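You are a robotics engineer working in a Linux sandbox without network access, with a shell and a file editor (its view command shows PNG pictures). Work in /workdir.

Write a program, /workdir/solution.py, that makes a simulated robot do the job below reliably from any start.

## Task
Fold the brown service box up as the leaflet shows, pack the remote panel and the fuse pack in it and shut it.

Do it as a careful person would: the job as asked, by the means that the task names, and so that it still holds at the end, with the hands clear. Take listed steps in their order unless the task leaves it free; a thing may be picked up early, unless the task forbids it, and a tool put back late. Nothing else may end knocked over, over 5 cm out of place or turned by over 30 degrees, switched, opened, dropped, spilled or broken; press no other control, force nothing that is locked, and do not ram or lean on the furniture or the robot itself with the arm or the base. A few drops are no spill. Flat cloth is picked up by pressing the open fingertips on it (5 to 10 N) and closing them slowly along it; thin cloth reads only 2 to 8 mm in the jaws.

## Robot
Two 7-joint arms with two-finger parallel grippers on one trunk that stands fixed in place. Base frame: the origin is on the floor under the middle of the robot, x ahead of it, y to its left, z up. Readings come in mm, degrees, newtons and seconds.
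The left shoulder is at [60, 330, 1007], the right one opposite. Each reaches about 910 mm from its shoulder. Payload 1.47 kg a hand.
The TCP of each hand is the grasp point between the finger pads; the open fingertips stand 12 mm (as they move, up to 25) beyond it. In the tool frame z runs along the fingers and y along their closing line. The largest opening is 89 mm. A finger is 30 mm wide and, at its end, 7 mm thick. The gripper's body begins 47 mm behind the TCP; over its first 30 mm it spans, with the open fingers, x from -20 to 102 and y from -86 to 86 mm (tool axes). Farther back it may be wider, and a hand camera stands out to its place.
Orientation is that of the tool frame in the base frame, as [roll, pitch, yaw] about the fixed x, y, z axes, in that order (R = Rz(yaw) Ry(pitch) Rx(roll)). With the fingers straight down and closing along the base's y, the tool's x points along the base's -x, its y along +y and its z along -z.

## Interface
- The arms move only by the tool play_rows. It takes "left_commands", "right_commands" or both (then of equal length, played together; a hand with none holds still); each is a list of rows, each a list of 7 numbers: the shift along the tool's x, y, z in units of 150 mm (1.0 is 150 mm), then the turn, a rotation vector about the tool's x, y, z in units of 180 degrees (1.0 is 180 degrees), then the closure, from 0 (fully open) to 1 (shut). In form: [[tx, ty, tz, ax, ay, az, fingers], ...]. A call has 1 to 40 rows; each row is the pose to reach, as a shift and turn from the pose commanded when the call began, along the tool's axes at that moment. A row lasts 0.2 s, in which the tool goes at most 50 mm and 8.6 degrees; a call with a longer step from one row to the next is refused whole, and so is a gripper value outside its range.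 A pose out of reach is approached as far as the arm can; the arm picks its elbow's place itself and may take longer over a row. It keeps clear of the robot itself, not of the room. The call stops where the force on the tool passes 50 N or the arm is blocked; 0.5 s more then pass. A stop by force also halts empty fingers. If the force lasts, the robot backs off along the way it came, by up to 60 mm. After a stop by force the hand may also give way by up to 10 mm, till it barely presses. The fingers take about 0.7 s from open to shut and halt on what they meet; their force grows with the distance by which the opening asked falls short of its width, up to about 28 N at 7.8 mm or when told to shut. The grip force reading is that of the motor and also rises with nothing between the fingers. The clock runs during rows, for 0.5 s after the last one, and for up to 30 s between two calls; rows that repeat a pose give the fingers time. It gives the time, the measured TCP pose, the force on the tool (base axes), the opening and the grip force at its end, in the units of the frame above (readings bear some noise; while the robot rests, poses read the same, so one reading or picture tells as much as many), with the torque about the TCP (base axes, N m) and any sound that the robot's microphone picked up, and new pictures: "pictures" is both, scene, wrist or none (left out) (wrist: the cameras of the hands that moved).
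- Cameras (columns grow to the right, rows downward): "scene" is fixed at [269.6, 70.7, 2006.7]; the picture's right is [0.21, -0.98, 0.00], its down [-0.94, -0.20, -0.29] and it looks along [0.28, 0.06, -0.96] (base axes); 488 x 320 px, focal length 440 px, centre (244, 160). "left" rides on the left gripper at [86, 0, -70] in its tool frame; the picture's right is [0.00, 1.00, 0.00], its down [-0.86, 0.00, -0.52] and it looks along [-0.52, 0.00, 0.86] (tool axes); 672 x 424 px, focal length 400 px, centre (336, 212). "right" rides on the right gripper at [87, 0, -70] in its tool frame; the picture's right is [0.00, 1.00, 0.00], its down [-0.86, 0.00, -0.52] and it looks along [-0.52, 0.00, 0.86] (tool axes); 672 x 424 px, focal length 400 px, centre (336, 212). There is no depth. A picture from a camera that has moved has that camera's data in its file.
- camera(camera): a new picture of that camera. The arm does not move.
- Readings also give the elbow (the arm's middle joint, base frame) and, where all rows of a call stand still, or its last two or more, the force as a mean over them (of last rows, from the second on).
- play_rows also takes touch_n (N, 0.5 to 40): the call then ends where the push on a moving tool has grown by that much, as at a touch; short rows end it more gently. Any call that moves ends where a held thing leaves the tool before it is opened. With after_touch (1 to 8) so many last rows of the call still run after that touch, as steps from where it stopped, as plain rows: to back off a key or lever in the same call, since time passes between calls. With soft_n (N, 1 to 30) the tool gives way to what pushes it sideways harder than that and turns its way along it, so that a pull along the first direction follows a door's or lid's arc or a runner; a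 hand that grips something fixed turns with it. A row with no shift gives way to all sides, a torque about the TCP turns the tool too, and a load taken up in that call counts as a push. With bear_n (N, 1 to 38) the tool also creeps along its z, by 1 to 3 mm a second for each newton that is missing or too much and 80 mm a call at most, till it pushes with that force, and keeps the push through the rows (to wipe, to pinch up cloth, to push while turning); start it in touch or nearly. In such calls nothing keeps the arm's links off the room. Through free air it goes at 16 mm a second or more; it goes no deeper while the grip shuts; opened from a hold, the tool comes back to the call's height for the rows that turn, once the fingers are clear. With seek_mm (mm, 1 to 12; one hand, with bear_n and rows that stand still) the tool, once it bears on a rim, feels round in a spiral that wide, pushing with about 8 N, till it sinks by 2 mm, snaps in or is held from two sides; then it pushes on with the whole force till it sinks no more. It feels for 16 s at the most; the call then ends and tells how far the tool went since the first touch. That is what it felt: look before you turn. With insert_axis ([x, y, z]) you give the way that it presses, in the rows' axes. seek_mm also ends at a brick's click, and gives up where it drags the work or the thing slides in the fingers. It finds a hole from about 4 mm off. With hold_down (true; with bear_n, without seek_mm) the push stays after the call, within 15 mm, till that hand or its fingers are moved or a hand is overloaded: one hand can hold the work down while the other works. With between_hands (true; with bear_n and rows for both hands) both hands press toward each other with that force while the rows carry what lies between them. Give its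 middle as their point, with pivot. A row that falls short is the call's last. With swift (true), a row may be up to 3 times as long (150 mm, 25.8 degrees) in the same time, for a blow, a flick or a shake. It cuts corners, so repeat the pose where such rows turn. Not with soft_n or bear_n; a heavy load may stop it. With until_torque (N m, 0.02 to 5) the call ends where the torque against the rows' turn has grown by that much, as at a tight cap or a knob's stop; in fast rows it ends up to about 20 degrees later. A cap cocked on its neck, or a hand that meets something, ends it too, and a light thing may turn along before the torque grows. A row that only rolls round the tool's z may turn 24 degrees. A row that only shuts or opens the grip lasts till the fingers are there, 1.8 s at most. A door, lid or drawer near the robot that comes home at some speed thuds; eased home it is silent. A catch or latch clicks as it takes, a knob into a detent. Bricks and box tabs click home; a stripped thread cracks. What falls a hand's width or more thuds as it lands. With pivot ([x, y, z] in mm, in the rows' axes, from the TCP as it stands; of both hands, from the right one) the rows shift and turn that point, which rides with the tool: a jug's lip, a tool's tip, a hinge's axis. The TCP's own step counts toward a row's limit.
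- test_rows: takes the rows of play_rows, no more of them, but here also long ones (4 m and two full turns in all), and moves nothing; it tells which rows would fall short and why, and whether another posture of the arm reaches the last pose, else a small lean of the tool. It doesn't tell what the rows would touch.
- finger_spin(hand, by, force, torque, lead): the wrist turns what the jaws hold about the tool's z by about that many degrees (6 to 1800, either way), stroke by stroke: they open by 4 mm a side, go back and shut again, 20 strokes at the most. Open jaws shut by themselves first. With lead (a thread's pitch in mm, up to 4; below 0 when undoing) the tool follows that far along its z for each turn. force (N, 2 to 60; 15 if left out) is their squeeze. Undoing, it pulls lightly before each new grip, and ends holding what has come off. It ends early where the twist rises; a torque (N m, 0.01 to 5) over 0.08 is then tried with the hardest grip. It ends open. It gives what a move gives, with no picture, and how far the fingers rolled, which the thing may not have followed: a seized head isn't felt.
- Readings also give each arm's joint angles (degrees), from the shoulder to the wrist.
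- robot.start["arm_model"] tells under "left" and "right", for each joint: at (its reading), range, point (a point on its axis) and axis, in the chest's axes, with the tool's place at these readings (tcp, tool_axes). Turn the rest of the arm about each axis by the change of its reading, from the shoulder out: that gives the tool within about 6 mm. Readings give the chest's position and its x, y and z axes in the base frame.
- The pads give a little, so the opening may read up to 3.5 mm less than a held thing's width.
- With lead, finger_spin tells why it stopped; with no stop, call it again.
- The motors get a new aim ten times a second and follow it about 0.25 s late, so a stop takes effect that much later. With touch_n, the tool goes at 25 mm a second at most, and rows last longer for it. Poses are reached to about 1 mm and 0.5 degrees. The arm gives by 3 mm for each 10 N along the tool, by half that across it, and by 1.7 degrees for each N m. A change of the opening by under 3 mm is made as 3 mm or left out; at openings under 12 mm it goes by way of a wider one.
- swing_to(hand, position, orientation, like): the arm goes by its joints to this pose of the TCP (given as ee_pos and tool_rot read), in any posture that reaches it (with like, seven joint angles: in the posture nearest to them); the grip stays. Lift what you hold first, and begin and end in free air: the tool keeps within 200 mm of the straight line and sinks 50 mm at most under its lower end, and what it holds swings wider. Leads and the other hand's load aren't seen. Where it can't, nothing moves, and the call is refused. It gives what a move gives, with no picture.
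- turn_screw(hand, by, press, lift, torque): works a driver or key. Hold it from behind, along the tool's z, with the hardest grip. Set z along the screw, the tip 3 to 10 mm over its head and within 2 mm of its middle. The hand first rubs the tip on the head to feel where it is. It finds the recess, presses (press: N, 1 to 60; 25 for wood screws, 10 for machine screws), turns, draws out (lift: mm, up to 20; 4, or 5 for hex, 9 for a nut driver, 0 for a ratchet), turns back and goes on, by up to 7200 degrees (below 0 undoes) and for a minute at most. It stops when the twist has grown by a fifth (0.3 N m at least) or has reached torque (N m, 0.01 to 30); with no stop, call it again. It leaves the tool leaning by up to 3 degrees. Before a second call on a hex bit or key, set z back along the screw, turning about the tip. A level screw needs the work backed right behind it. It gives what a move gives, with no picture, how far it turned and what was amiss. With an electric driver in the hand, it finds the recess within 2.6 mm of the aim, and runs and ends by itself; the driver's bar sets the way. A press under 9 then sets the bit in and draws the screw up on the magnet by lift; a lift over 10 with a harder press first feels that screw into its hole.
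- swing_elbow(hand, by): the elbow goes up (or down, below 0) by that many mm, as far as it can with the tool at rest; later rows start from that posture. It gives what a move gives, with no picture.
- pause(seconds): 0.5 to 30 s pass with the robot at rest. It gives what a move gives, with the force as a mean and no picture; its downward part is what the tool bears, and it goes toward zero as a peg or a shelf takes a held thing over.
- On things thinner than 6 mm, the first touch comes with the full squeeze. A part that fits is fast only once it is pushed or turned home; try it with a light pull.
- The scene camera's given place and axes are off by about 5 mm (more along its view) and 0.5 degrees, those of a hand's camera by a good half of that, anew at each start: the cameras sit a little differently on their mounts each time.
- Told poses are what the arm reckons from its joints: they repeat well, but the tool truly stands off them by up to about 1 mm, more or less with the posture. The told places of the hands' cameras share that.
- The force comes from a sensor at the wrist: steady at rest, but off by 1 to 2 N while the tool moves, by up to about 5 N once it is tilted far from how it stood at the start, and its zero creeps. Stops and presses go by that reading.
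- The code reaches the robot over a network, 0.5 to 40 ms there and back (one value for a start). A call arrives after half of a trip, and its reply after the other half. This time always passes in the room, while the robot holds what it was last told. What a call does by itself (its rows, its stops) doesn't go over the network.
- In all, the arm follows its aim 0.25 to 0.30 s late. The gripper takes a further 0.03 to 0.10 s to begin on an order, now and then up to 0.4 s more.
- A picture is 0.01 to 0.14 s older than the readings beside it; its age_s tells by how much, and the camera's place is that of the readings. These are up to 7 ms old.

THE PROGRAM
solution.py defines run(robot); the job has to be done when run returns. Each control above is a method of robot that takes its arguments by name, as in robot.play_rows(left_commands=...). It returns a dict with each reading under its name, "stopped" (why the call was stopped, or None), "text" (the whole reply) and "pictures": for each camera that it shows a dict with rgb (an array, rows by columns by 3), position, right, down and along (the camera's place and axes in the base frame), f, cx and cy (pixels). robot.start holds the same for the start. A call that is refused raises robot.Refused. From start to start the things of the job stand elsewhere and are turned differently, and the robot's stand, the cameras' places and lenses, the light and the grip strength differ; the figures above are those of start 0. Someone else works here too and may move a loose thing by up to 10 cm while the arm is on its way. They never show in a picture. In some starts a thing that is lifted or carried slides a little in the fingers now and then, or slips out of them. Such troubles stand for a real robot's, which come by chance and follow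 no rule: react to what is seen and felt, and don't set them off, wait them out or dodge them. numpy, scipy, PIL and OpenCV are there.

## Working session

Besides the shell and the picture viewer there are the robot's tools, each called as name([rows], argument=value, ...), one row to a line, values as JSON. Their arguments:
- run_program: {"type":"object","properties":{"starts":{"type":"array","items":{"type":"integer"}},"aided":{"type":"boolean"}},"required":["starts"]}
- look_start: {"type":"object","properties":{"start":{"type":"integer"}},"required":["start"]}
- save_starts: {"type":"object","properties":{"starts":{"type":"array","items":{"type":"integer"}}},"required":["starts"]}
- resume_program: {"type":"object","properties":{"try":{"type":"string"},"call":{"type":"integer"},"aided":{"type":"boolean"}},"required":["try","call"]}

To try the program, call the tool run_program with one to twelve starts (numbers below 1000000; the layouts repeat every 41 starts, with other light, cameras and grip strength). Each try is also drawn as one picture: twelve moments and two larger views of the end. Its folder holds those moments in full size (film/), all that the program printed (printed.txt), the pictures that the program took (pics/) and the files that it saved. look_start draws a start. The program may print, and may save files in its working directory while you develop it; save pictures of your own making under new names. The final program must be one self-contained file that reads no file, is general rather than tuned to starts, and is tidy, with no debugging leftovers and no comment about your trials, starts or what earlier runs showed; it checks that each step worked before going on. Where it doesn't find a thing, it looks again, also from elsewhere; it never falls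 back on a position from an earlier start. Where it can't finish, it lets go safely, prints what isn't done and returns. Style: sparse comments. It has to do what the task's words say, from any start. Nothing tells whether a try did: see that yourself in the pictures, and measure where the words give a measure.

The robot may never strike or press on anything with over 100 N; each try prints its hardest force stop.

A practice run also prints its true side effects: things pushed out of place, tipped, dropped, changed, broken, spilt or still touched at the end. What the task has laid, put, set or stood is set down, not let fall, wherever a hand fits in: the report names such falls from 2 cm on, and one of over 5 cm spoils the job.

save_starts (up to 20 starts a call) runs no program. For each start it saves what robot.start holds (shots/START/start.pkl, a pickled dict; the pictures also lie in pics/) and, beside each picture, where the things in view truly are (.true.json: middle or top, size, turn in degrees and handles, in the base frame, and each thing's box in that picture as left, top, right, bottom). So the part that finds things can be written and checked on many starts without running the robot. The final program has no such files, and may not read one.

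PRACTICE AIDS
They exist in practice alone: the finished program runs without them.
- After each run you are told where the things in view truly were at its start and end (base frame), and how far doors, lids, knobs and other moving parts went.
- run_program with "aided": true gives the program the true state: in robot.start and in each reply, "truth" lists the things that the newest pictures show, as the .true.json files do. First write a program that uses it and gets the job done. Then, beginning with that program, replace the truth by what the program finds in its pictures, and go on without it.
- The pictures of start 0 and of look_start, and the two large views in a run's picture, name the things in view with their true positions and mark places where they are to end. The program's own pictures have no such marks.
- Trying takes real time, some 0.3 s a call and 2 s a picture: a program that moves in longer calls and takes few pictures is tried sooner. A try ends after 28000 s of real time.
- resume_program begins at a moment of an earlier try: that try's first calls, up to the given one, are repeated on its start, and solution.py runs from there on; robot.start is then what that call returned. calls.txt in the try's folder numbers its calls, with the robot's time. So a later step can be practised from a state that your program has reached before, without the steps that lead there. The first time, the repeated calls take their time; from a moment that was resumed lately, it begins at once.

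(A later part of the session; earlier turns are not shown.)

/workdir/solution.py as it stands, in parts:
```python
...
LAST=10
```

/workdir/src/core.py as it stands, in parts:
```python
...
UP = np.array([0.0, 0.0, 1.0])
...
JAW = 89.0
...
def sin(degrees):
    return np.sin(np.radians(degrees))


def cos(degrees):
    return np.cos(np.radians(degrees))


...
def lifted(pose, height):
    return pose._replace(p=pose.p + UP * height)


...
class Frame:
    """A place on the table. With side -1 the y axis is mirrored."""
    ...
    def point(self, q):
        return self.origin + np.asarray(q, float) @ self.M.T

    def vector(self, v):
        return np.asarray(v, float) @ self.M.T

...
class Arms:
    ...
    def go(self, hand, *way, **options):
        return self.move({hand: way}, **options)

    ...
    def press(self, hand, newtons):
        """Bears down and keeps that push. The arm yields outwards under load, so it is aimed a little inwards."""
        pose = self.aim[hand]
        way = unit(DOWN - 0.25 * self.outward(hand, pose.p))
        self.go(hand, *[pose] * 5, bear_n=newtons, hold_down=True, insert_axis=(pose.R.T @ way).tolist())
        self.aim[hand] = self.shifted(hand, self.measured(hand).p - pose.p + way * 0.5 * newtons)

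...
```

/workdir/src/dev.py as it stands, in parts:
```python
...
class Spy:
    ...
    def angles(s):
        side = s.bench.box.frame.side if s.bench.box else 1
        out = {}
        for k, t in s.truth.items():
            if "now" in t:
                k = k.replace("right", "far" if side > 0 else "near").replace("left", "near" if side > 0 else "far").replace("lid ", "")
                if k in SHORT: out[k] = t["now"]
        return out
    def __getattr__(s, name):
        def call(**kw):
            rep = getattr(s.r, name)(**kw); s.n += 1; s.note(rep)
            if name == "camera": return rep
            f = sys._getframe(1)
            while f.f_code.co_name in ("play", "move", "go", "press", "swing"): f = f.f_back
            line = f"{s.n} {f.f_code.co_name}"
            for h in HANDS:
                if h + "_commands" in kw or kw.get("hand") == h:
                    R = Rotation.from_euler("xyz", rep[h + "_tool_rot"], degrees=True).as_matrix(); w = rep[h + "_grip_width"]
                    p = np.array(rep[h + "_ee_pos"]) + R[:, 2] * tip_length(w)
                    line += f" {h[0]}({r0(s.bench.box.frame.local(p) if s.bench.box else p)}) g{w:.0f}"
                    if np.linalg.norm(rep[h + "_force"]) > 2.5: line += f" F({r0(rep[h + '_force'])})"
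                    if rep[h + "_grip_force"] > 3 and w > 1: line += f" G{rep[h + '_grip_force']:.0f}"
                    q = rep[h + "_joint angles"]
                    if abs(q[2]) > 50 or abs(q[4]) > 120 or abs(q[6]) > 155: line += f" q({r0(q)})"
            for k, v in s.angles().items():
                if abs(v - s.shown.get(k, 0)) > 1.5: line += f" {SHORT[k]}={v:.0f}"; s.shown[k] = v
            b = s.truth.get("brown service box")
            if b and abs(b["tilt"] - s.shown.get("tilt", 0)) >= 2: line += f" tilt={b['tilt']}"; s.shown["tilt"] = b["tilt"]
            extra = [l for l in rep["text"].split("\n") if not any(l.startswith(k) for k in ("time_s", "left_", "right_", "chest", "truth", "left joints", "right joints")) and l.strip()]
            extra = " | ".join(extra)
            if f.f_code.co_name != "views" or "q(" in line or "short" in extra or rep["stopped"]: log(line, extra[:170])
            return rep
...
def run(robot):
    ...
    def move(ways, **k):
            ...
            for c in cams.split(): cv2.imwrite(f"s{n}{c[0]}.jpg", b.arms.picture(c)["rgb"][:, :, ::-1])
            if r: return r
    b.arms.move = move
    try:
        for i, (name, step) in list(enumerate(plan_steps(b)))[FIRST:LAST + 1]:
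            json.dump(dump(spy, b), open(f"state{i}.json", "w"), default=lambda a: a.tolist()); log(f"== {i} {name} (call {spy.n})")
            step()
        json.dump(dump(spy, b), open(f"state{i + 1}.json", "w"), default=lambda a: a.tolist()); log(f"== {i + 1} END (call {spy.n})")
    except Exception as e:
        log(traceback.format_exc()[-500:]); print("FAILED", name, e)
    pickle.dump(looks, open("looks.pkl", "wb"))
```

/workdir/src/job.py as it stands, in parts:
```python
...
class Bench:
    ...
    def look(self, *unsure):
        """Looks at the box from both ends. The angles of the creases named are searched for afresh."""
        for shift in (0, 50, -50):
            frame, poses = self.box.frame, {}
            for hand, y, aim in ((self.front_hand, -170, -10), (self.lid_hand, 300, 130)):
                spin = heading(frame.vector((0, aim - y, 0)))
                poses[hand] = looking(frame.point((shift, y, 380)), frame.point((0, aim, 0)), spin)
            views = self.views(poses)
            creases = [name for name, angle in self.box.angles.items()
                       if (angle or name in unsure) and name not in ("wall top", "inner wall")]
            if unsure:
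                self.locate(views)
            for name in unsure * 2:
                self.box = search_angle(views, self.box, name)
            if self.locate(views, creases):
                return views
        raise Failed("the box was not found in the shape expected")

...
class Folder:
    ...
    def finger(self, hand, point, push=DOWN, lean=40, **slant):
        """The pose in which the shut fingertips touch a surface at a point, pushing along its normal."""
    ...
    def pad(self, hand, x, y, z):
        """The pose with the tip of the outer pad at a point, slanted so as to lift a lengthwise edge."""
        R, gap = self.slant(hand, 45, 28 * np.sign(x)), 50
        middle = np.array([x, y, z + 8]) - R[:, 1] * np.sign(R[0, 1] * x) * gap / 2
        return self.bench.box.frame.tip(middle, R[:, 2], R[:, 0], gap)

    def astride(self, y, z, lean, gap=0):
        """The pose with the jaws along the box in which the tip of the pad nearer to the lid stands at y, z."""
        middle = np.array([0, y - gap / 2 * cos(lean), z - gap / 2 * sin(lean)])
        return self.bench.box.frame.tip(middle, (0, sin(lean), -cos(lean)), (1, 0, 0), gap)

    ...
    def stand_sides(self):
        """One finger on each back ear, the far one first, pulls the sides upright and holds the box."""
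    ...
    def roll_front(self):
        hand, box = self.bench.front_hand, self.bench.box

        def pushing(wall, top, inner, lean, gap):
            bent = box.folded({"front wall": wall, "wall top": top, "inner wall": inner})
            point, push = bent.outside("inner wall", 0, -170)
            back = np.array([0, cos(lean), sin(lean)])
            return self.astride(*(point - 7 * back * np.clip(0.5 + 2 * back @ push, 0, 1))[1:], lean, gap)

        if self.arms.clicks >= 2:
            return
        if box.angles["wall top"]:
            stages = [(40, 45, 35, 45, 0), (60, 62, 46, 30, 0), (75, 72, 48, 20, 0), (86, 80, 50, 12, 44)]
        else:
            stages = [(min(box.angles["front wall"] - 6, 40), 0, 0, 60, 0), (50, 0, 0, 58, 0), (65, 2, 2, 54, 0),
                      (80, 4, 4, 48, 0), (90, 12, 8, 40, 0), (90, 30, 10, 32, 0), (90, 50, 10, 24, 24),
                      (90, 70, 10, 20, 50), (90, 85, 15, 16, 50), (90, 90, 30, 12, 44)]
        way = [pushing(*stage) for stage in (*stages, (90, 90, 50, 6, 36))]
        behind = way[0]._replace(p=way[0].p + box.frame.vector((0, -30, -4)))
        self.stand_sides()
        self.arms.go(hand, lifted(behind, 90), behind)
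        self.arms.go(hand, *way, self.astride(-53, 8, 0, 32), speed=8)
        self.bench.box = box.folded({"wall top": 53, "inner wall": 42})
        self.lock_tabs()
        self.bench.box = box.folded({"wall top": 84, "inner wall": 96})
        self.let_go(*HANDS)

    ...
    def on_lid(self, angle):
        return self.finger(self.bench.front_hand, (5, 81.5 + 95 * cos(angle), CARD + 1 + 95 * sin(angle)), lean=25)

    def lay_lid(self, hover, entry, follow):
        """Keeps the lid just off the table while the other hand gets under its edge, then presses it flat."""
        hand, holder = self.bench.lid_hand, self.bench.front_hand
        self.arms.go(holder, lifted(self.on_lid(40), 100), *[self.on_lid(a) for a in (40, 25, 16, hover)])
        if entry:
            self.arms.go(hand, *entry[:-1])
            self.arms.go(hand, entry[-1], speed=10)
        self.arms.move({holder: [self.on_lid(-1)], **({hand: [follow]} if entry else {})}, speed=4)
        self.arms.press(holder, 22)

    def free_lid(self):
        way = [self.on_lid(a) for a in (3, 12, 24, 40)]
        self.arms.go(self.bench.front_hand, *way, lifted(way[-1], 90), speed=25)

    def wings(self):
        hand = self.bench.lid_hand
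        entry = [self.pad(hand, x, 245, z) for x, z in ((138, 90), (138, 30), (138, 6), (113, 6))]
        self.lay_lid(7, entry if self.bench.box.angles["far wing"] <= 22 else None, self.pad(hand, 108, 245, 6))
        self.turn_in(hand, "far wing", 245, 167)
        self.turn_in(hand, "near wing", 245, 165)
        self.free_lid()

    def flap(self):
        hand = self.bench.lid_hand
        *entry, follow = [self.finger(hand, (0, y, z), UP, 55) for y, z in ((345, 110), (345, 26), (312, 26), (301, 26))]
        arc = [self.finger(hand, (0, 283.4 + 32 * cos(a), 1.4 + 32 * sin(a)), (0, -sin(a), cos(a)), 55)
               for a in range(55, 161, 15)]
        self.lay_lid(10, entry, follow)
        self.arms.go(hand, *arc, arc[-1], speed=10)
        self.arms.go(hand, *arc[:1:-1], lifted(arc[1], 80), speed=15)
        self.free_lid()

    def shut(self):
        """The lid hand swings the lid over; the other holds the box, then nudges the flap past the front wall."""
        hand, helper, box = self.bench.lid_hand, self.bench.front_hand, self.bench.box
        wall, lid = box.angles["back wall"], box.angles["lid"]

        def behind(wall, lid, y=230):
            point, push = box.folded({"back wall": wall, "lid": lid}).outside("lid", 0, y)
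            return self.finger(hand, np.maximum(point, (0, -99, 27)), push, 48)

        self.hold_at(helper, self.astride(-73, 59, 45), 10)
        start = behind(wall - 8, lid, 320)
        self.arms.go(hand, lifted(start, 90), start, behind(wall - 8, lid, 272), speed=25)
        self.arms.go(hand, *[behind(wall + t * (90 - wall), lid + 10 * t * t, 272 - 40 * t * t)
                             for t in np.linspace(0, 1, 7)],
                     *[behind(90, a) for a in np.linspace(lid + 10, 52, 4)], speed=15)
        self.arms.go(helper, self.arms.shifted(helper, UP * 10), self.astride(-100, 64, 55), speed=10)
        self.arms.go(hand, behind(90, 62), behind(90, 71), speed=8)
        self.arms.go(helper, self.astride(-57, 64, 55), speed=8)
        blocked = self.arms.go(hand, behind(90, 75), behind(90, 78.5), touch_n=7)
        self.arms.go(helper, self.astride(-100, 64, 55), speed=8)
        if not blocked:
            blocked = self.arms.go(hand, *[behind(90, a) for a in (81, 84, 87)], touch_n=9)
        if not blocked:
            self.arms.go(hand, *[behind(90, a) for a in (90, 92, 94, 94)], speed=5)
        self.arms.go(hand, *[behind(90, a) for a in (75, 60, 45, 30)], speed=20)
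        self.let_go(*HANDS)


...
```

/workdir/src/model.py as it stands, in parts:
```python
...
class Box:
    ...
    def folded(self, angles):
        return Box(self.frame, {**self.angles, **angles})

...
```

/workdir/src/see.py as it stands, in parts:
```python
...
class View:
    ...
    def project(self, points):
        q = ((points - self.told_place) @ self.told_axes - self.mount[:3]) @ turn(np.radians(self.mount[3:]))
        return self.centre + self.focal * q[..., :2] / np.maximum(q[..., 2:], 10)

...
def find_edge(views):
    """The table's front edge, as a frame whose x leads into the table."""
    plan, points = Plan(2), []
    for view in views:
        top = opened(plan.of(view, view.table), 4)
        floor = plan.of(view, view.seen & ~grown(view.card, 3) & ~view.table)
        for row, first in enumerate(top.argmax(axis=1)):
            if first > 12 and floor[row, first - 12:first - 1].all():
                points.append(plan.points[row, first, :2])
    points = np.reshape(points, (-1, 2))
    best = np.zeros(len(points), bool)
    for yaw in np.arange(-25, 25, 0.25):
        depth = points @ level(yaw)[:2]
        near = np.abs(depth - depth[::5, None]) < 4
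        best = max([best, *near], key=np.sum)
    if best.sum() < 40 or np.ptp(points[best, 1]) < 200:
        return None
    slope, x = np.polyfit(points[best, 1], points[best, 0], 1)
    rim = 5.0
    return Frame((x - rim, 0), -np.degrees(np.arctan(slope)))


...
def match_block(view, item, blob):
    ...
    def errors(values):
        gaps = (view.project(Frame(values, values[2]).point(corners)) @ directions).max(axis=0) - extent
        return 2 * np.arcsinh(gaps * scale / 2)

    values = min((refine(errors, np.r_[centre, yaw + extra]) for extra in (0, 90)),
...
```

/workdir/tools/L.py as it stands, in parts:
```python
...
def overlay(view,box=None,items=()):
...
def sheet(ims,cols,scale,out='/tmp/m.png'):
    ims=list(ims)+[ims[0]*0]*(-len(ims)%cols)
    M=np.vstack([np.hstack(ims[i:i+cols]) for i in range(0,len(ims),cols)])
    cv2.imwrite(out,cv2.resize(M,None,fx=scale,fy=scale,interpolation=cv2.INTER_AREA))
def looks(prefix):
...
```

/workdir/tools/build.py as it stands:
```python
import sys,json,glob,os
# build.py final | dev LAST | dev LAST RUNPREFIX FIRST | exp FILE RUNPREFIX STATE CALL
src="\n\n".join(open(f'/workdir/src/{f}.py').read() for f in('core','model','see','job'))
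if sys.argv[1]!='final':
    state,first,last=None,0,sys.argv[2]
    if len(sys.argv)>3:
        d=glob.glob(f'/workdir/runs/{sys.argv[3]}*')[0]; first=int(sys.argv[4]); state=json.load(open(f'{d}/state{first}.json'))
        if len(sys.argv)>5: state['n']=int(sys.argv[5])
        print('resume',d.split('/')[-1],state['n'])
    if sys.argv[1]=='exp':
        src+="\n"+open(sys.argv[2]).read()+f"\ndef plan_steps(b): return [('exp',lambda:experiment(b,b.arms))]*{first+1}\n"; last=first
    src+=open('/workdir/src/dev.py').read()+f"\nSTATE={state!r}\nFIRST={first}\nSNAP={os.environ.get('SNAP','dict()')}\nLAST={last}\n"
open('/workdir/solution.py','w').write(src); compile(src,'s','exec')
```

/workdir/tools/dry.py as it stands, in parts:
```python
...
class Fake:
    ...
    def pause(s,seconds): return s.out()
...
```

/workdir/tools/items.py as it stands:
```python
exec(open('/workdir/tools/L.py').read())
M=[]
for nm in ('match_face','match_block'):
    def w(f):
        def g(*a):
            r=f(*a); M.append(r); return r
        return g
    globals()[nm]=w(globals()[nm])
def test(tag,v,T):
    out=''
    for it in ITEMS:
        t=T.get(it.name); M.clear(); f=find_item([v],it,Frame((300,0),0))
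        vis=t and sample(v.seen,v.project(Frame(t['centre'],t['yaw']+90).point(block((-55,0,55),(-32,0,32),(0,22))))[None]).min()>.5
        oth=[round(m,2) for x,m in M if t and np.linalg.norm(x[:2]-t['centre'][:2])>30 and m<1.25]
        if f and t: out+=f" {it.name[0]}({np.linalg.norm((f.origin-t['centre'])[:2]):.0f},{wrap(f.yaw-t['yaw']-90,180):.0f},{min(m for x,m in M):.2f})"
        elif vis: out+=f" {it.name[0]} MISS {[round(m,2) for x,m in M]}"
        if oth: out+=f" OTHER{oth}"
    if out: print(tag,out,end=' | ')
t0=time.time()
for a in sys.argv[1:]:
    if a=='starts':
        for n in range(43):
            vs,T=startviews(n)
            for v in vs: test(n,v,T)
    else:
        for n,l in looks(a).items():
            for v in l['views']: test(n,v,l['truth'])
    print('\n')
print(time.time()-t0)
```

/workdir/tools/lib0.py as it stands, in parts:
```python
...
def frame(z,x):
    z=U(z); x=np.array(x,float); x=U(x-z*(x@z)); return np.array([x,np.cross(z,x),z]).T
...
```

View /tmp/m.png

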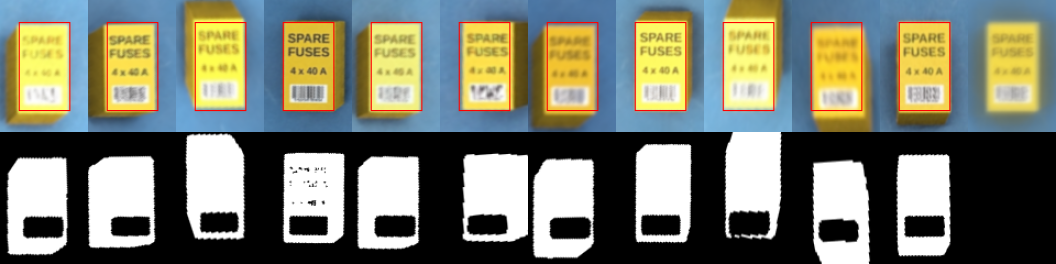

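```bash
cd /workdir && python3 - <<'E'
p='src/see.py'; s=open(p).read()
s=s.replace('''        gaps = (view.project(Frame(values, values[2]).point(corners)) @ directions).max(axis=0) - extent
        return 2 * np.arcsinh(gaps * scale / 2)
''','''        gaps = scale * ((view.project(Frame(values, values[2]).point(corners)) @ directions).max(axis=0) - extent)
        return 2 * np.arcsinh((gaps - np.clip(gaps.mean(), -2, 2)) / 2)
''')
open(p,'w').write(s)
p='src/job.py'; s=open(p).read()
old=s[s.index('        if self.arms.clicks >= 2:\n            return\n        if box.angles["wall top"]'):s.index('        self.bench.box = box.folded({"wall top": 53')]
new='''        if self.arms.clicks >= 2:
            return
        if box.angles["wall top"]:
            way = [self.astride(y + gap * cos(lean), 22 + gap * sin(lean), lean, gap) for y, lean, gap in (
                (-130, 45, JAW), (-86, 45, JAW), (-86, 45, 62), (-86, 30, 54), (-86, 16, 48))]
        else:
            way = [pushing(*stage) for stage in (
                (min(box.angles["front wall"] - 6, 40), 0, 0, 60, 0), (50, 0, 0, 58, 0), (65, 2, 2, 54, 0),
                (80, 4, 4, 48, 24), (90, 12, 8, 40, 52), (90, 30, 10, 32, 54), (90, 50, 10, 24, 54),
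                (90, 70, 10, 20, 54), (90, 85, 15, 16, 52))]
        behind = way[0]._replace(p=way[0].p + box.frame.vector((0, -30, 0)))
        self.stand_sides()
        self.arms.go(hand, lifted(behind, 90), behind)
        self.arms.go(hand, *way, pushing(90, 90, 30, 12, 44), pushing(90, 90, 50, 6, 36),
                     self.astride(-53, 8, 0, 32), speed=8)
'''
s=s.replace(old,new)
open(p,'w').write(s)
E
python3 tools/items.py starts 032_start36 | sed 's/ r([^)]*)//g'; python3 tools/build.py dev 99 032_start0 10
```

```text
0  | 2  f(3,0,0.17) | 3  f(2,1,0.24) | 4  f(2,-0,0.26) | 5  f(1,0,0.28) | 6  f(5,-2,0.43) | 6  f(5,0,0.27) | 7  f(3,-1,0.14) | 9  f(0,-0,0.20) | 10  f(6,1,0.15) | 12  f(4,-1,0.33) | 14  | 15  f(3,-1,0.39) | 17  f(5,0,0.11) | 19  f(6,0,0.27) | 20  f(7,0,0.47) | 23  f(5,1,0.12) | 24  | 25  f(2,-1,0.18) | 26  | 27  f(1,-0,0.44) | 29  | 31  f(5,-0,0.18) | 32  | 33  f(7,0,0.52) | 35  f(3,-0,0.15) | 36  f(1,-0,0.26) | 37  f(11,2,0.74) | 38  f(3,-1,0.44) | 39  f(2,0,0.19) | 40  f(4,-1,0.39) | 41  f(5,0,0.31) | 

5  f(2,-1,0.31) | 9  f(2,-1,0.32) | 11  f(3,-1,0.53) | 13  f(1,-1,0.16) | 21  f(2,1,0.30) | 23  f(1,1,0.23) | 25  | 33  f(2,-1,0.25) | 35  f(1,1,0.21) | 39  f(4,-1,0.27) | 41  f(2,-2,0.23) | 

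3.132469415664673
resume 032_start0 147
```

resume_program(try="032_start0", call=147, aided=true)

```text
start 0: the program ran to its end; ended at 607 s after 126 calls; force stops 1, the hardest at 50 N; side effects: none; picture: runs/034_start0/film.png
truly, at the start (base frame, mm): brown service box middle [672.0, 291.0, 741.0], turned -3.0 degrees; remote panel middle [628.0, -204.0, 751.0], turned -92.0 degrees; brown service box inside top [672.0, 293.0, 743.0], turned -3.0 degrees; fuse pack middle [709.0, -59.0, 752.0], turned 168.0 degrees
truly, at the end (base frame, mm): brown service box middle [547.0, -31.0, 741.0], turned -2.0 degrees; remote panel middle [579.0, -29.0, 754.0], turned -3.0 degrees; brown service box inside top [547.0, -29.0, 743.0], turned -2.0 degrees; fuse pack middle [700.0, -470.0, 752.0], turned 78.0 degrees; brown service box right lid wing middle [633.0, 167.0, 794.0], turned to 85.5 degrees (shut 90.0, open 0.0); brown service box lid flap middle [557.0, 243.0, 814.0], turned to 83.3 degrees (shut 90.0, open 0.0); brown service box left lid wing middle [477.0, 173.0, 794.0], turned to 88.6 degrees (shut 90.0, open 0.0); brown service box right back ear middle [604.0, 48.0, 766.0], turned to 84.1 degrees (shut 90.0, open 0.0); brown service box lid middle [554.0, 172.0, 775.0], turned to -1.6 degrees (shut 90.0, open 0.0); brown service box left back ear middle [495.0, 52.0, 767.0], turned to 83.9 degrees (shut 90.0, open 0.0); brown service box right side middle [628.0, -34.0, 766.0], turned to 89.1 degrees (shut 90.0, open 0.0); brown service box back wall middle [551.0, 74.0, 748.0], turned to 16.2 degrees (shut 90.0, open 0.0); brown service box wall top middle [544.0, -110.0, 791.0], turned to 80.8 degrees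 (shut 90.0, open 0.0); brown service box left side middle [465.0, -28.0, 766.0], turned to 88.7 degrees (shut 90.0, open 0.0); brown service box inner wall middle [544.0, -106.0, 767.0], turned to 98.3 degrees (shut 90.0, open 0.0); brown service box right front ear middle [596.0, -111.0, 766.0], turned to 89.6 degrees (shut 90.0, open 0.0)
truly, parts that move: brown service box inner wall turns from 90 (shut) to 0 (open) degrees: 1.4 at the start, 1.4 to 110.4 on the way, 98.3 at the end; brown service box wall top turns from 90 (shut) to 0 (open) degrees: 1.4 at the start, 1.4 to 94.3 on the way, 80.8 at the end; brown service box left front ear turns from 90 (shut) to 0 (open) degrees: 83.5 at the start, 83.5 to 89.8 on the way, 89.6 at the end; brown service box right front ear turns from 90 (shut) to 0 (open) degrees: 82.7 at the start, 82.7 to 89.8 on the way, 89.6 at the end; brown service box front wall turns from 90 (shut) to 0 (open) degrees: 41.5 at the start, 39.4 to 90.3 on the way, 89.5 at the end; brown service box lid flap turns from 90 (shut) to 0 (open) degrees: -0 at the start, -0 to 162.2 on the way, 83.3 at the end; brown service box lid turns from 90 (shut) to 0 (open) degrees: 0 at the start, -2.7 to 7.4 on the way, -1.6 at the end; brown service box left lid wing turns from 90 (shut) to 0 (open) degrees: 0 at the start, 0 to 170.9 on the way, 88.6 at the end
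FAILED pack the remote panel and the fuse pack not found on the table: fuse pack
```

```bash
cd /workdir; tools/lg 034 | sed -E 's/ (Ffe|Nfe|Fbe|Nbe|Fs|Ns|fw)=[0-9]+\/[0-9]+//g'
```

```text
== 10 roll the front wall over the ears (call 147)
148 stand_sides l(10 82 76) g89 Nfe=84 Ffe=83 fw=42 Ns=66 Fs=65 Nbe=84 Fbe=84 
149 stand_sides l(0 82 50) g90 F(-0 -0 4) Ns=80 Fs=78 
150 stand_sides l(-1 83 40) g91 F(-0 -1 5) Ffe=84 fw=39 Ns=89 Fs=88 
151 roll_front r(-0 -189 45) g0 Nfe=88 Ffe=88 Ns=92 Fs=92 
152 roll_front r(-0 -68 12) g33 F(-0 -1 4) iw=54 wt=94 fw=90 
153 lock_tabs r(-0 -75 9) g17 F(-4 -4 8) G11 iw=96 wt=73 
154 lock_tabs r(-1 -79 5) g10 F(1 -2 -0) G8 iw=110 wt=70 
155 lock_tabs r(-1 -79 6) g9 F(0 -2 -3) G28 
156 lock_tabs r(-1 -78 66) g24 iw=108 
157 lock_tabs r(-1 -77 60) g0 iw=98 wt=81 heard: click, click
158 let_go l(-5 85 118) g89 r(-0 -78 150) g0 Nbe=81 Fbe=82 
  LOOK 161 True q=0.98 at 499.7 -25.7 -1.7 err -1.3 1.3 0.3 
== 11 raise the back wall (call 162)
165 raise_back l(-110 256 -19) g0 
166 raise_back l(-103 252 218) g0 Ns=89 Fs=89 Nbe=84 Fbe=84 bw=31 
167 raise_back l(0 157 169) g0 lid=-3 bw=12 
  LOOK 171 True q=0.99 at 500.9 -25.6 -1.7 err -0.1 1.4 0.3  bw=11/12
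== 12 fold the wings in (call 172)
173 lay_lid r(5 190 22) g0 tilt=3 
174 lay_lid l(117 245 28) g50 
175 lay_lid l(90 246 24) g50 
176 lay_lid l(88 246 26) g50 F(3 2 -3) r(6 190 13) g0 F(-4 -3 8) lid=0 Fw=8 tilt=13 
177 lay_lid r(6 190 8) g0 F(-6 -4 22) Fw=26 
178 turn_in l(26 243 32) g50 F(1 0 3) Fw=163 
179 turn_in l(66 306 116) g50 Fw=86 
180 turn_in l(-94 245 3) g50 F(-3 0 -1) Nw=2 
181 turn_in l(-24 244 31) g50 F(-2 -0 2) Nw=171 
182 turn_in l(-67 305 120) g50 Nw=89 
183 free_lid r(3 165 152) g0 bw=16 tilt=0 
  LOOK 186 True q=0.96 at 501.4 -25.8 -0.9 err -0.6 1.2 0.1  bw=16/16 Fw=82/86 Nw=85/89
== 13 fold the flap in (call 187)
188 lay_lid r(5 188 27) g0 tilt=5 
189 lay_lid l(-0 348 14) g0 
190 lay_lid l(-1 314 14) g0 
191 lay_lid l(-1 305 15) g0 F(-0 4 -1) r(6 189 14) g0 F(-5 -5 9) flap=24 lid=7 tilt=16 
192 lay_lid r(6 190 13) g0 F(-7 -7 24) flap=29 
193 flap l(1 294 22) g0 F(0 2 -1) flap=83 lid=0 stops so far: 1, the hardest at 50 N | stopped in row 5 (right hand): the force on the tool passed its limit at 50 N (the 
194 withdraw l(-0 334 161) g0 flap=50 stops so far: 1, the hardest at 50 N
195 withdraw r(5 167 163) g0 tilt=0 stops so far: 1, the hardest at 50 N
  LOOK 197 True q=0.94 at 501.0 -28.6 -0.9 err -1.0 1.4 0.1  bw=16/16 flap=50/50 Fw=82/86 Nw=85/89
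199 lay_lid r(5 188 26) g0 tilt=5 stops so far: 1, the hardest at 50 N
200 lay_lid l(-0 347 15) g0 stops so far: 1, the hardest at 50 N
201 lay_lid l(-1 314 14) g0 stops so far: 1, the hardest at 50 N
202 lay_lid l(-1 303 13) g0 r(5 189 10) g0 F(-2 -2 4) flap=59 lid=2 tilt=16 stops so far: 1, the hardest at 50 N
203 lay_lid r(5 189 8) g0 F(-8 -7 24) flap=68 lid=0 stops so far: 1, the hardest at 50 N
204 flap l(-1 244 24) g0 F(0 3 1) flap=162 stops so far: 1, the hardest at 50 N
205 flap l(-1 301 99) g0 flap=83 stops so far: 1, the hardest at 50 N
206 free_lid r(4 165 152) g0 tilt=0 stops so far: 1, the hardest at 50 N
  LOOK 208 True q=0.97 at 501.1 -29.0 -0.9 err -0.9 1.0 0.1  bw=15/16 flap=71/83 Fw=82/86 Nw=84/89
== 14 slide the box onto the table (call 209)
210 drag r(-85 -11 61) g36 stops so far: 1, the hardest at 50 N
211 drag r(-37 1 23) g3 G25 tilt=2 stops so far: 1, the hardest at 50 N
212 drag r(-45 -30 138) g30 tilt=0 stops so far: 1, the hardest at 50 N
  LOOK 214 True q=0.97 at 545.7 -29.9 -2.4 err -1.3 1.1 -0.4  bw=15/16 flap=71/83 Fw=81/86 Nw=85/89
== 15 pack the remote panel and the fuse pack (call 215)
  LOOK 217 True q=0.98 at 545.6 -29.6 -2.4 err -1.4 1.4 -0.4  bw=15/16 flap=70/83 Fw=82/86 Nw=85/89
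219 rest l(-80 545 345) g89 stops so far: 1, the hardest at 50 N
226 pick r(92 -334 35) g72 stops so far: 1, the hardest at 50 N
227 pick r(92 -335 8) g72 stops so far: 1, the hardest at 50 N
228 pick r(93 -335 17) g50 G27 stops so far: 1, the hardest at 50 N
229 views l(-20 60 404) g89 stops so far: 1, the hardest at 50 N
230 straighten l(-21 60 405) g89 stops so far: 1, the hardest at 50 N
  LOOK 231 True q=0.88 at 546.4 -29.8 -2.5 err -0.6 1.2 -0.5 edge 464/-2.1 
232 rest l(-82 546 344) g89 stops so far: 1, the hardest at 50 N
233 carry r(33 2 38) g50 G27 stops so far: 1, the hardest at 50 N
234 carry r(33 1 8) g50 G28 stops so far: 1, the hardest at 50 N | TOUCH@3
235 carry r(33 -0 140) g59 stops so far: 1, the hardest at 50 N
236 views l(-0 282 262) g89 r(-0 -154 262) g89 stops so far: 1, the hardest at 50 N
237 straighten r(-0 -154 263) g89 stops so far: 1, the hardest at 50 N
238 straighten l(0 282 262) g89 stops so far: 1, the hardest at 50 N
  LOOK 239 True q=0.97 at 545.9 -29.7 -2.2 err -1.1 1.3 -0.2  bw=14/16 flap=71/83 Fw=81/86 Nw=84/89
241 rest l(-79 547 345) g89 stops so far: 1, the hardest at 50 N
Traceback (most recent call last):
  File "solution.py", line 1483, in run
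    step()
    ~~~~^^
  File "solution.py", line 1344, in pack
    grip = self.pick(item)
  File "solution.py", line 1263, in pick
    self.scan(item)
    ~~~~~~~~~^^^^^^
  File "solution.py", line 1239, in scan
    raise Failed("not found on the table: " + ", ".join(item.name for item in items if not places[item]))
<run_path>.Failed: not found on the table: fuse pack
```

```bash
cd /workdir && grep -n "passed its limit" runs/034_start0/calls.txt runs/034_start0/log.txt | cut -c1-600; grep -E "^(24[1-9]|25[0-9]) " runs/034_start0/log.txt | cut -c1-120; python3 tools/items.py 034 | tail -4; sed -i 's/; s\/stopped in row/; s\/stops so far: [0-9]+, the hardest at [0-9]+ N( \\| )?\/\/; s\/stopped in row/' tools/lg; sed -i 's/extra\[:170\]/extra[:400]/' src/dev.py; python3 - <<'E'
exec(open('/workdir/tools/L.py').read())
L=looks('034'); print(list(L))
k=list(L); i=k.index(239)
sheet([overlay(v) for n in k[i:i+5] for v in L[n]['views']],3,0.55)
E
```

```text
runs/034_start0/log.txt:47:193 flap l(1 294 22) g0 F(0 2 -1) flap=83 lid=0 stops so far: 1, the hardest at 50 N | stopped in row 5 (right hand): the force on the tool passed its limit at 50 N (the readings are from after the stop); the commanded
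241 rest l(-79 547 345) g89 stops so far: 1, the hardest at 50 N
221  r(2,1,0.30) f MISS [np.float64(1.32)] | 223  r(2,0,0.31) f MISS [np.float64(2.13)] | 225  r(2,1,0.41) | 239  r(2,0,0.34) | 239  r(3,0,0.38) | 243  f MISS [np.float64(1.32)] | 245  f MISS [np.float64(2.13)] | 247  r(2,0,0.25) | 249  r(1,0,0.28) f(3,-0,0.90) | 253  f MISS [np.float64(1.34)] | 255  f MISS [np.float64(2.13)] | 257  r(2,0,0.24) | 259  r(0,0,0.29) f(2,-0,0.93) | 263  f MISS [np.float64(1.33)] | 265  f MISS [np.float64(2.14)] | 267  r(2,0,0.23) | 269  r(1,0,0.29) | 271  f MISS [np.float64(1.32)] | 273  r(1,1,0.27) | 

1.460536241531372
[161, 171, 186, 197, 208, 214, 217, 221, 223, 225, 231, 239, 243, 245, 247, 249, 251, 253, 255, 257, 259, 261, 263, 265, 267, 269, 271, 273]
```

View /tmp/m.png

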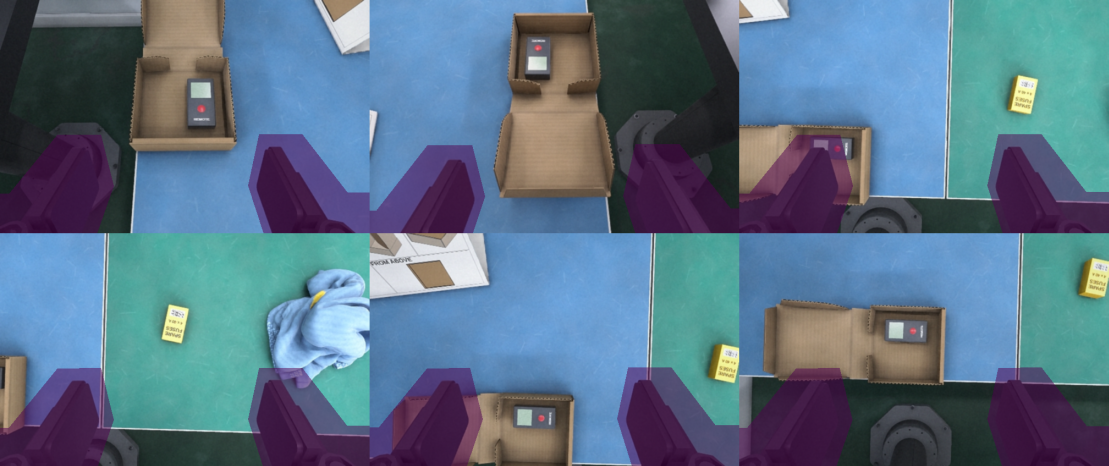

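```bash
cd /workdir && python3 - <<'E'
p='src/see.py'; s=open(p).read()
s=s.replace('''    for view in views:
        if item is REMOTE:
            mask, match = (view.red > 0.5) & (view.blue > -0.35), match_face
        else:
            mask, match = (view.blue < -0.45 - np.maximum(view.red, 0)) & (np.abs(view.red - 0.15) < 0.35), match_block
''','''    for view, tint in product(views, (0.45, 0.3, 0.18)):
        if item is REMOTE:
            mask, match = (view.red + np.minimum(view.blue, 0) > tint), match_face
        else:
            mask, match = (view.blue + np.maximum(view.red, 0) < -tint) & (np.abs(view.red - 0.15) < 0.3), match_block
''')
open(p,'w').write(s)
E
python3 tools/items.py starts 034 032_start36 | sed 's/ r([^)]*)//g; s/np.float64//g'; grep -n -A3 "^193" runs/034_start0/calls.txt | head; grep -n -i "limit" runs/034_start0/printed.txt | head -3
```

```text
0  | 2  f(3,-0,0.16) | 3  f(2,1,0.14) | 4  f(2,1,0.18) | 5  f(1,0,0.16) | 6  f(5,-2,0.23) | 6  f(5,0,0.18) | 7  f(3,-1,0.11) | 9  f(0,-0,0.16) | 10  f(6,1,0.12) | 12  f(4,-1,0.21) | 14  | 15  f(2,1,0.16) | 17  f(5,0,0.09) | 19  f(6,0,0.15) | 20  f(7,-0,0.19) | 23  f(5,1,0.11) | 24  | 25  f(2,-1,0.13) | 26  | 27  f(1,1,0.19) | 29  | 31  f(5,-1,0.13) | 32  | 33  f(7,-1,0.22) | 35  f(3,-0,0.12) | 36  f(1,-0,0.15) | 37  f(13,1,0.38) | 38  f(3,0,0.21) | 39  f(2,0,0.15) | 40  f(4,-0,0.18) | 41  f(6,-0,0.19) | 

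221  f(2,-0,0.16) | 223  f(2,-0,0.17) | 225  | 239  | 239  | 243  f(2,-0,0.21) | 245  f(2,-0,0.19) | 247  | 249  f(3,-0,0.90) | 251  f(1,-0,0.10) | 253  f(2,-0,0.23) | 255  f(2,-0,0.18) | 257  | 259  f(2,-0,0.93) | 261  f(2,-0,0.09) | 263  f(2,0,0.21) | 265  f(2,-1,0.19) | 267  | 269  | 271  f(2,-1,0.16) | 273  | 

5  f(2,-1,0.18) | 9  f(1,-1,0.17) | 11  f(2,-1,0.23) | 13  f(1,-1,0.13) | 21  f(2,0,0.19) | 23  f(1,1,0.18) | 25  | 33  f(2,1,0.18) | 35  f(1,1,0.18) | 39  f(4,-1,0.26) | 41  f(2,-1,0.19) | 

8.813844680786133
193:193 461.1 s play_rows
194-194 464.1 s play_rows
195-195 467.0 s play_rows
196-196 469.6 s play_rows
```

```bash
cd /workdir && python3 - <<'E'
p='src/job.py'; s=open(p).read()
s=s.replace('''        *entry, follow = [self.finger(hand, (0, y, z), UP, 55) for y, z in ((345, 110), (345, 26), (312, 26), (301, 26))]
''','''        *entry, follow = [self.finger(hand, (0, y, z), UP, 55)
                          for y, z in ((345, 110), (345, 26), (311, 26), (307, 26))]
''')
s=s.replace('''            frame, poses = self.box.frame, {}
            for hand, y, aim in ((self.front_hand, -170, -10), (self.lid_hand, 300, 130)):''','''            frame, poses, end = self.box.frame, {}, 230 if self.box.angles["flap"] else 300
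            for hand, y, aim in ((self.front_hand, -170, -10), (self.lid_hand, end, 130)):''')
open(p,'w').write(s)
E
python3 tools/build.py dev 99 034 13
```

```text
resume 034_start0 187
```

resume_program(try="034_start0", call=187, aided=true)

```text
start 0: the program ran to its end; ended at 699 s after 120 calls; force stops 0; side effects: none; picture: runs/035_start0/film.png
truly, at the start (base frame, mm): brown service box middle [672.0, 291.0, 741.0], turned -3.0 degrees; remote panel middle [628.0, -204.0, 751.0], turned -92.0 degrees; brown service box inside top [672.0, 293.0, 743.0], turned -3.0 degrees; fuse pack middle [709.0, -59.0, 752.0], turned 168.0 degrees
truly, at the end (base frame, mm): brown service box middle [548.0, -28.0, 741.0], turned -2.0 degrees; remote panel middle [581.0, -29.0, 754.0], turned -2.0 degrees; brown service box inside top [548.0, -27.0, 743.0], turned -2.0 degrees; fuse pack middle [513.0, -27.0, 755.0], turned 178.0 degrees; brown service box lid flap middle [551.0, 52.0, 932.0], turned to 83.6 degrees (shut 90.0, open 0.0); brown service box lid middle [552.0, 79.0, 855.0], turned to 45.5 degrees (shut 90.0, open 0.0); brown service box left lid wing middle [473.0, 62.0, 857.0], turned to 87.4 degrees (shut 90.0, open 0.0); brown service box right lid wing middle [629.0, 57.0, 857.0], turned to 85.6 degrees (shut 90.0, open 0.0); brown service box wall top middle [546.0, -107.0, 791.0], turned to 80.8 degrees (shut 90.0, open 0.0); brown service box front wall middle [546.0, -110.0, 766.0], turned to 89.5 degrees (shut 90.0, open 0.0); brown service box inner wall middle [546.0, -103.0, 767.0], turned to 98.2 degrees (shut 90.0, open 0.0); brown service box back wall middle [551.0, 69.0, 760.0], turned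 to 49.3 degrees (shut 90.0, open 0.0); brown service box left back ear middle [496.0, 53.0, 766.0], turned to 86.2 degrees (shut 90.0, open 0.0); brown service box right back ear middle [605.0, 50.0, 766.0], turned to 86.1 degrees (shut 90.0, open 0.0); brown service box left side middle [466.0, -26.0, 766.0], turned to 89.1 degrees (shut 90.0, open 0.0); brown service box right side middle [630.0, -31.0, 766.0], turned to 89.0 degrees (shut 90.0, open 0.0)
truly, parts that move: brown service box inner wall turns from 90 (shut) to 0 (open) degrees: 1.4 at the start, 1.4 to 110.4 on the way, 98.2 at the end; brown service box wall top turns from 90 (shut) to 0 (open) degrees: 1.4 at the start, 1.4 to 94.3 on the way, 80.8 at the end; brown service box left front ear turns from 90 (shut) to 0 (open) degrees: 83.5 at the start, 83.5 to 89.8 on the way, 89.6 at the end; brown service box right front ear turns from 90 (shut) to 0 (open) degrees: 82.7 at the start, 82.7 to 89.8 on the way, 89.6 at the end; brown service box front wall turns from 90 (shut) to 0 (open) degrees: 41.5 at the start, 39.4 to 90.3 on the way, 89.5 at the end; brown service box lid flap turns from 90 (shut) to 0 (open) degrees: -0 at the start, -0 to 160.9 on the way, 83.6 at the end; brown service box lid turns from 90 (shut) to 0 (open) degrees: 0 at the start, -2.7 to 78.8 on the way, 45.5 at the end; brown service box left lid wing turns from 90 (shut) to 0 (open) degrees: 0 at the start, 0 to 170.9 on the way, 87.4 at the end
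FAILED shut the lid the lid stands at 43 degrees, the back wall stands at 52 degrees
```

```bash
cd /workdir; tools/lg 035 | sed -E 's/ (Ffe|Nfe|Fbe|Nbe|Fs|Ns|fw)=[0-9]+\/[0-9]+//g' | grep -vE "^[0-9]+ (pick|carry|drag)" | head -48
```

```text
== 13 fold the flap in (call 187)
188 lay_lid r(6 188 25) g0 wt=81 Fw=86 Nw=89 fw=90 iw=98 Nfe=90 Ffe=90 Ns=89 Fs=89 bw=16 Fbe=84 Nbe=84 tilt=5 
189 lay_lid l(-1 347 14) g0 
190 lay_lid l(-2 313 14) g0 
191 lay_lid l(-1 311 14) g0 F(2 3 -1) r(7 189 14) g0 F(-6 -5 11) flap=19 lid=7 tilt=16 
192 lay_lid r(7 189 12) g0 F(-8 -6 24) flap=33 lid=4 
193 flap l(-0 244 25) g0 F(1 2 1) flap=161 lid=0 
194 flap l(-1 301 100) g0 flap=83 
195 free_lid r(4 165 149) g0 bw=18 tilt=0 
  LOOK 197 True q=0.97 at 500.6 -26.4 -1.3 err -1.4 0.6 -0.3  bw=17/18 flap=81/83 Fw=82/86 Nw=84/89
== 14 slide the box onto the table (call 198)
  LOOK 203 True q=0.97 at 547.0 -26.7 -2.1 err -1.0 1.3 -0.1  bw=17/17 flap=81/83 Fw=82/86 Nw=84/89
== 15 pack the remote panel and the fuse pack (call 204)
  LOOK 206 True q=0.97 at 546.5 -27.4 -2.2 err -1.5 0.6 -0.2  bw=16/17 flap=81/83 Fw=82/86 Nw=84/89
  LOOK 220 True q=0.87 at 547.2 -29.7 -2.3 err -0.8 -1.7 -0.3 edge 464/-2.1 
  LOOK 228 True q=0.96 at 547.2 -26.8 -2.1 err -0.8 1.2 -0.1  bw=16/17 flap=82/83 Fw=81/86 Nw=84/89
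  LOOK 242 True q=0.87 at 547.3 -29.4 -2.2 err -0.7 -1.4 -0.2 edge 464/-2.1 
  LOOK 249 True q=0.96 at 546.8 -27.2 -2.0 err -1.2 0.8 -0.0  bw=16/17 flap=82/83 Fw=81/86 Nw=85/89
== 16 shut the lid (call 250)
253 shut l(0 276 17) g0 
254 shut l(-0 -3 122) g0 lid=50 bw=90 
255 shut r(-0 -100 63) g0 Fbe=90 Nbe=90 
256 shut l(-0 -21 95) g0 Fw=87 lid=70 
257 shut r(0 -58 63) g0 flap=127 
258 shut l(-0 -23 88) g0 F(-0 3 2) flap=143 lid=75 TOUCH@2
259 shut r(-1 -101 61) g0 flap=96 
260 shut l(-1 40 127) g0 flap=83 Fw=86 lid=56 bw=71 Fbe=88 Nbe=88 
261 let_go l(-1 41 217) g0 r(-1 -100 151) g0 lid=41 Nbe=86 
  LOOK 263 True q=0.94 at 546.9 -27.4 -2.0 err -1.1 1.6 -0.0  bw=50/48 lid=39/41 flap=84/83 Fw=82/86 Nw
267 shut l(-1 150 162) g0 
268 shut l(-0 -5 121) g0 lid=61 bw=83 
269 shut r(-0 -100 63) g0 Nbe=89 
270 shut l(-1 -22 94) g0 Fw=87 lid=73 bw=88 
271 shut r(-0 -58 63) g0 F(-2 -2 -0) flap=124 lid=75 bw=86 
272 shut l(1 -24 89) g0 F(-1 3 2) flap=132 lid=78 TOUCH@2
273 shut r(-1 -101 63) g0 flap=92 
274 shut l(-0 42 127) g0 flap=83 Fw=86 lid=57 bw=69 Fbe=88 
275 let_go l(-1 42 216) g0 r(-0 -101 152) g0 lid=44 Nbe=86 
  LOOK 277 True q=0.96 at 547.4 -27.2 -1.9 err -0.6 1.8 0.1  bw=51/49 lid=42/44 flap=84/83 Fw=82/86 Nw=
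281 shut l(0 139 165) g0 
282 shut l(0 -5 122) g0 Nw=87 lid=60 bw=84 
283 shut r(-1 -99 63) g0 Nbe=89 
284 shut l(1 -23 94) g0 Fw=87 lid=74 bw=88 
285 shut r(-1 -58 63) g0 F(-2 -2 -1) flap=122 bw=86 
286 shut l(1 -24 89) g0 F(-0 3 2) flap=132 lid=79 TOUCH@2
287 shut r(-1 -102 61) g0 flap=92 
288 shut l(-1 41 127) g0 flap=84 Fw=86 lid=57 bw=70 Fbe=88 
289 let_go l(-0 40 217) g0 r(-2 -102 151) g0 lid=46 Nbe=86 
```

```bash
cd /workdir && python3 - <<'E'
p='src/job.py'; s=open(p).read()
old=s[s.index('        self.arms.go(helper, self.astride(-57, 64, 55), speed=8)'):s.index('            self.arms.go(hand, *[behind(90, a) for a in (90, 92, 94, 94)]')]
s=s.replace(old,'''        self.arms.move({hand: [behind(90, a) for a in (71, 71, 76, 80, 80)],
                        helper: [self.astride(y, 64, 55) for y in (-60, -60, -66, -76, -100)]}, speed=6)
        if not self.arms.go(hand, *[behind(90, a) for a in (82, 85, 87)], touch_n=10):
''')
old=s[s.index('    def lay_lid('):s.index('    def free_lid(')]
s=s.replace(old,'''    def lay_lid(self, hover, way):
        """Keeps the lid just off the table while the other hand gets under its edge, then presses it flat."""
        hand, holder = self.bench.lid_hand, self.bench.front_hand
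        self.arms.go(holder, lifted(self.on_lid(40), 100), *[self.on_lid(a) for a in (40, 25, 16, hover)])
        ways = {holder: [self.on_lid(a) for a in (1, -3, -7)]}
        if way:
            self.arms.go(hand, *way[:-4])
            self.arms.go(hand, way[-4], speed=10)
            ways[hand] = way[-3:]
        self.arms.move(ways, speed=4)
        self.arms.press(holder, 20)

''')
s=s.replace('''        entry = [self.pad(hand, x, 245, z) for x, z in ((138, 90), (138, 30), (138, 6), (113, 6))]
        self.lay_lid(7, entry if self.bench.box.angles["far wing"] <= 22 else None, self.pad(hand, 108, 245, 6))
''','''        way = [self.pad(hand, x, 245, 6) for x in (138, 113, 113, 111, 108)]
        self.lay_lid(7, self.bench.box.angles["far wing"] <= 22 and [lifted(way[0], 84), lifted(way[0], 24), *way])
''')
s=s.replace('''        *entry, follow = [self.finger(hand, (0, y, z), UP, 55)
                          for y, z in ((345, 110), (345, 26), (311, 26), (307, 26))]
''','''        way = [self.finger(hand, (0, y, 26), UP, 55) for y in (345, 312, 312, 309, 302)]
''').replace("self.lay_lid(10, entry, follow)","self.lay_lid(10, [lifted(way[0], 84), *way])")
open(p,'w').write(s)
p='src/dev.py'; s=open(p).read()
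s=s.replace('''    except Exception as e:''','''        if LAST > 90 and spy.truth:
            for k in range(2): spy.pause(seconds=30)
            b.look()
    except Exception as e:''')
open(p,'w').write(s)
E
python3 tools/build.py dev 99 034 13
```

```text
resume 034_start0 187
```

resume_program(try="034_start0", call=187, aided=true)

```text
start 0: the program ran to its end; ended at 681 s after 104 calls; force stops 3, the hardest at 68 N; side effects: none; picture: runs/036_start0/film.png
truly, at the start (base frame, mm): brown service box middle [672.0, 291.0, 741.0], turned -3.0 degrees; remote panel middle [628.0, -204.0, 751.0], turned -92.0 degrees; brown service box inside top [672.0, 293.0, 743.0], turned -3.0 degrees; fuse pack middle [709.0, -59.0, 752.0], turned 168.0 degrees
truly, at the end (base frame, mm): brown service box middle [563.0, -46.0, 741.0], turned -10.0 degrees; remote panel middle [593.0, -50.0, 754.0], turned -10.0 degrees; brown service box inside top [564.0, -44.0, 743.0], turned -10.0 degrees; fuse pack middle [525.0, -39.0, 755.0], turned 171.0 degrees; brown service box lid flap middle [574.0, 13.0, 927.0], turned to 84.2 degrees (shut 90.0, open 0.0); brown service box lid middle [580.0, 49.0, 855.0], turned to 50.6 degrees (shut 90.0, open 0.0); brown service box wall top middle [550.0, -123.0, 791.0], turned to 89.1 degrees (shut 90.0, open 0.0); brown service box left lid wing middle [500.0, 43.0, 854.0], turned to 87.0 degrees (shut 90.0, open 0.0); brown service box front wall middle [549.0, -127.0, 766.0], turned to 89.4 degrees (shut 90.0, open 0.0); brown service box right lid wing middle [654.0, 16.0, 854.0], turned to 84.3 degrees (shut 90.0, open 0.0); brown service box inner wall middle [551.0, -120.0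, 766.0], turned to 90.1 degrees (shut 90.0, open 0.0); brown service box back wall middle [580.0, 50.0, 761.0], turned to 51.5 degrees (shut 90.0, open 0.0); brown service box left back ear middle [524.0, 42.0, 766.0], turned to 86.9 degrees (shut 90.0, open 0.0); brown service box right side middle [644.0, -60.0, 766.0], turned to 89.3 degrees (shut 90.0, open 0.0); brown service box left side middle [483.0, -32.0, 766.0], turned to 89.7 degrees (shut 90.0, open 0.0); brown service box right back ear middle [631.0, 23.0, 766.0], turned to 86.6 degrees (shut 90.0, open 0.0)
truly, parts that move: brown service box lid flap turns from 90 (shut) to 0 (open) degrees: 0 at the start, 0 to 161.5 on the way, 84.2 at the end; brown service box wall top turns from 90 (shut) to 0 (open) degrees: 80.8 at the start, 80.8 to 89.1 on the way, 89.1 at the end; brown service box right lid wing turns from 90 (shut) to 0 (open) degrees: 85.5 at the start, 84.3 to 87.9 on the way, 84.3 at the end; brown service box left lid wing turns from 90 (shut) to 0 (open) degrees: 88.7 at the start, 86.4 to 88.7 on the way, 87 at the end; brown service box lid turns from 90 (shut) to 0 (open) degrees: -0.4 at the start, -1.2 to 92 on the way, 50.6 at the end; brown service box front wall turns from 90 (shut) to 0 (open) degrees: 89.5 at the start, 89.4 to 89.9 on the way, 89.4 at the end; brown service box inner wall turns from 90 (shut) to 0 (open) degrees: 98.3 at the start, 90.1 to 98.3 on the way, 90.1 at the end; brown service box left front ear turns from 90 (shut) to 0 (open) degrees: 89.6 at the start, 89.6 to 89.8 on the way, 89.6 at the end
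FAILED shut the lid stopped in row 14 (left hand): the force on the tool passed its limit at 63 N (the readings are from after the stop); the commanded pose is now the measured one
```

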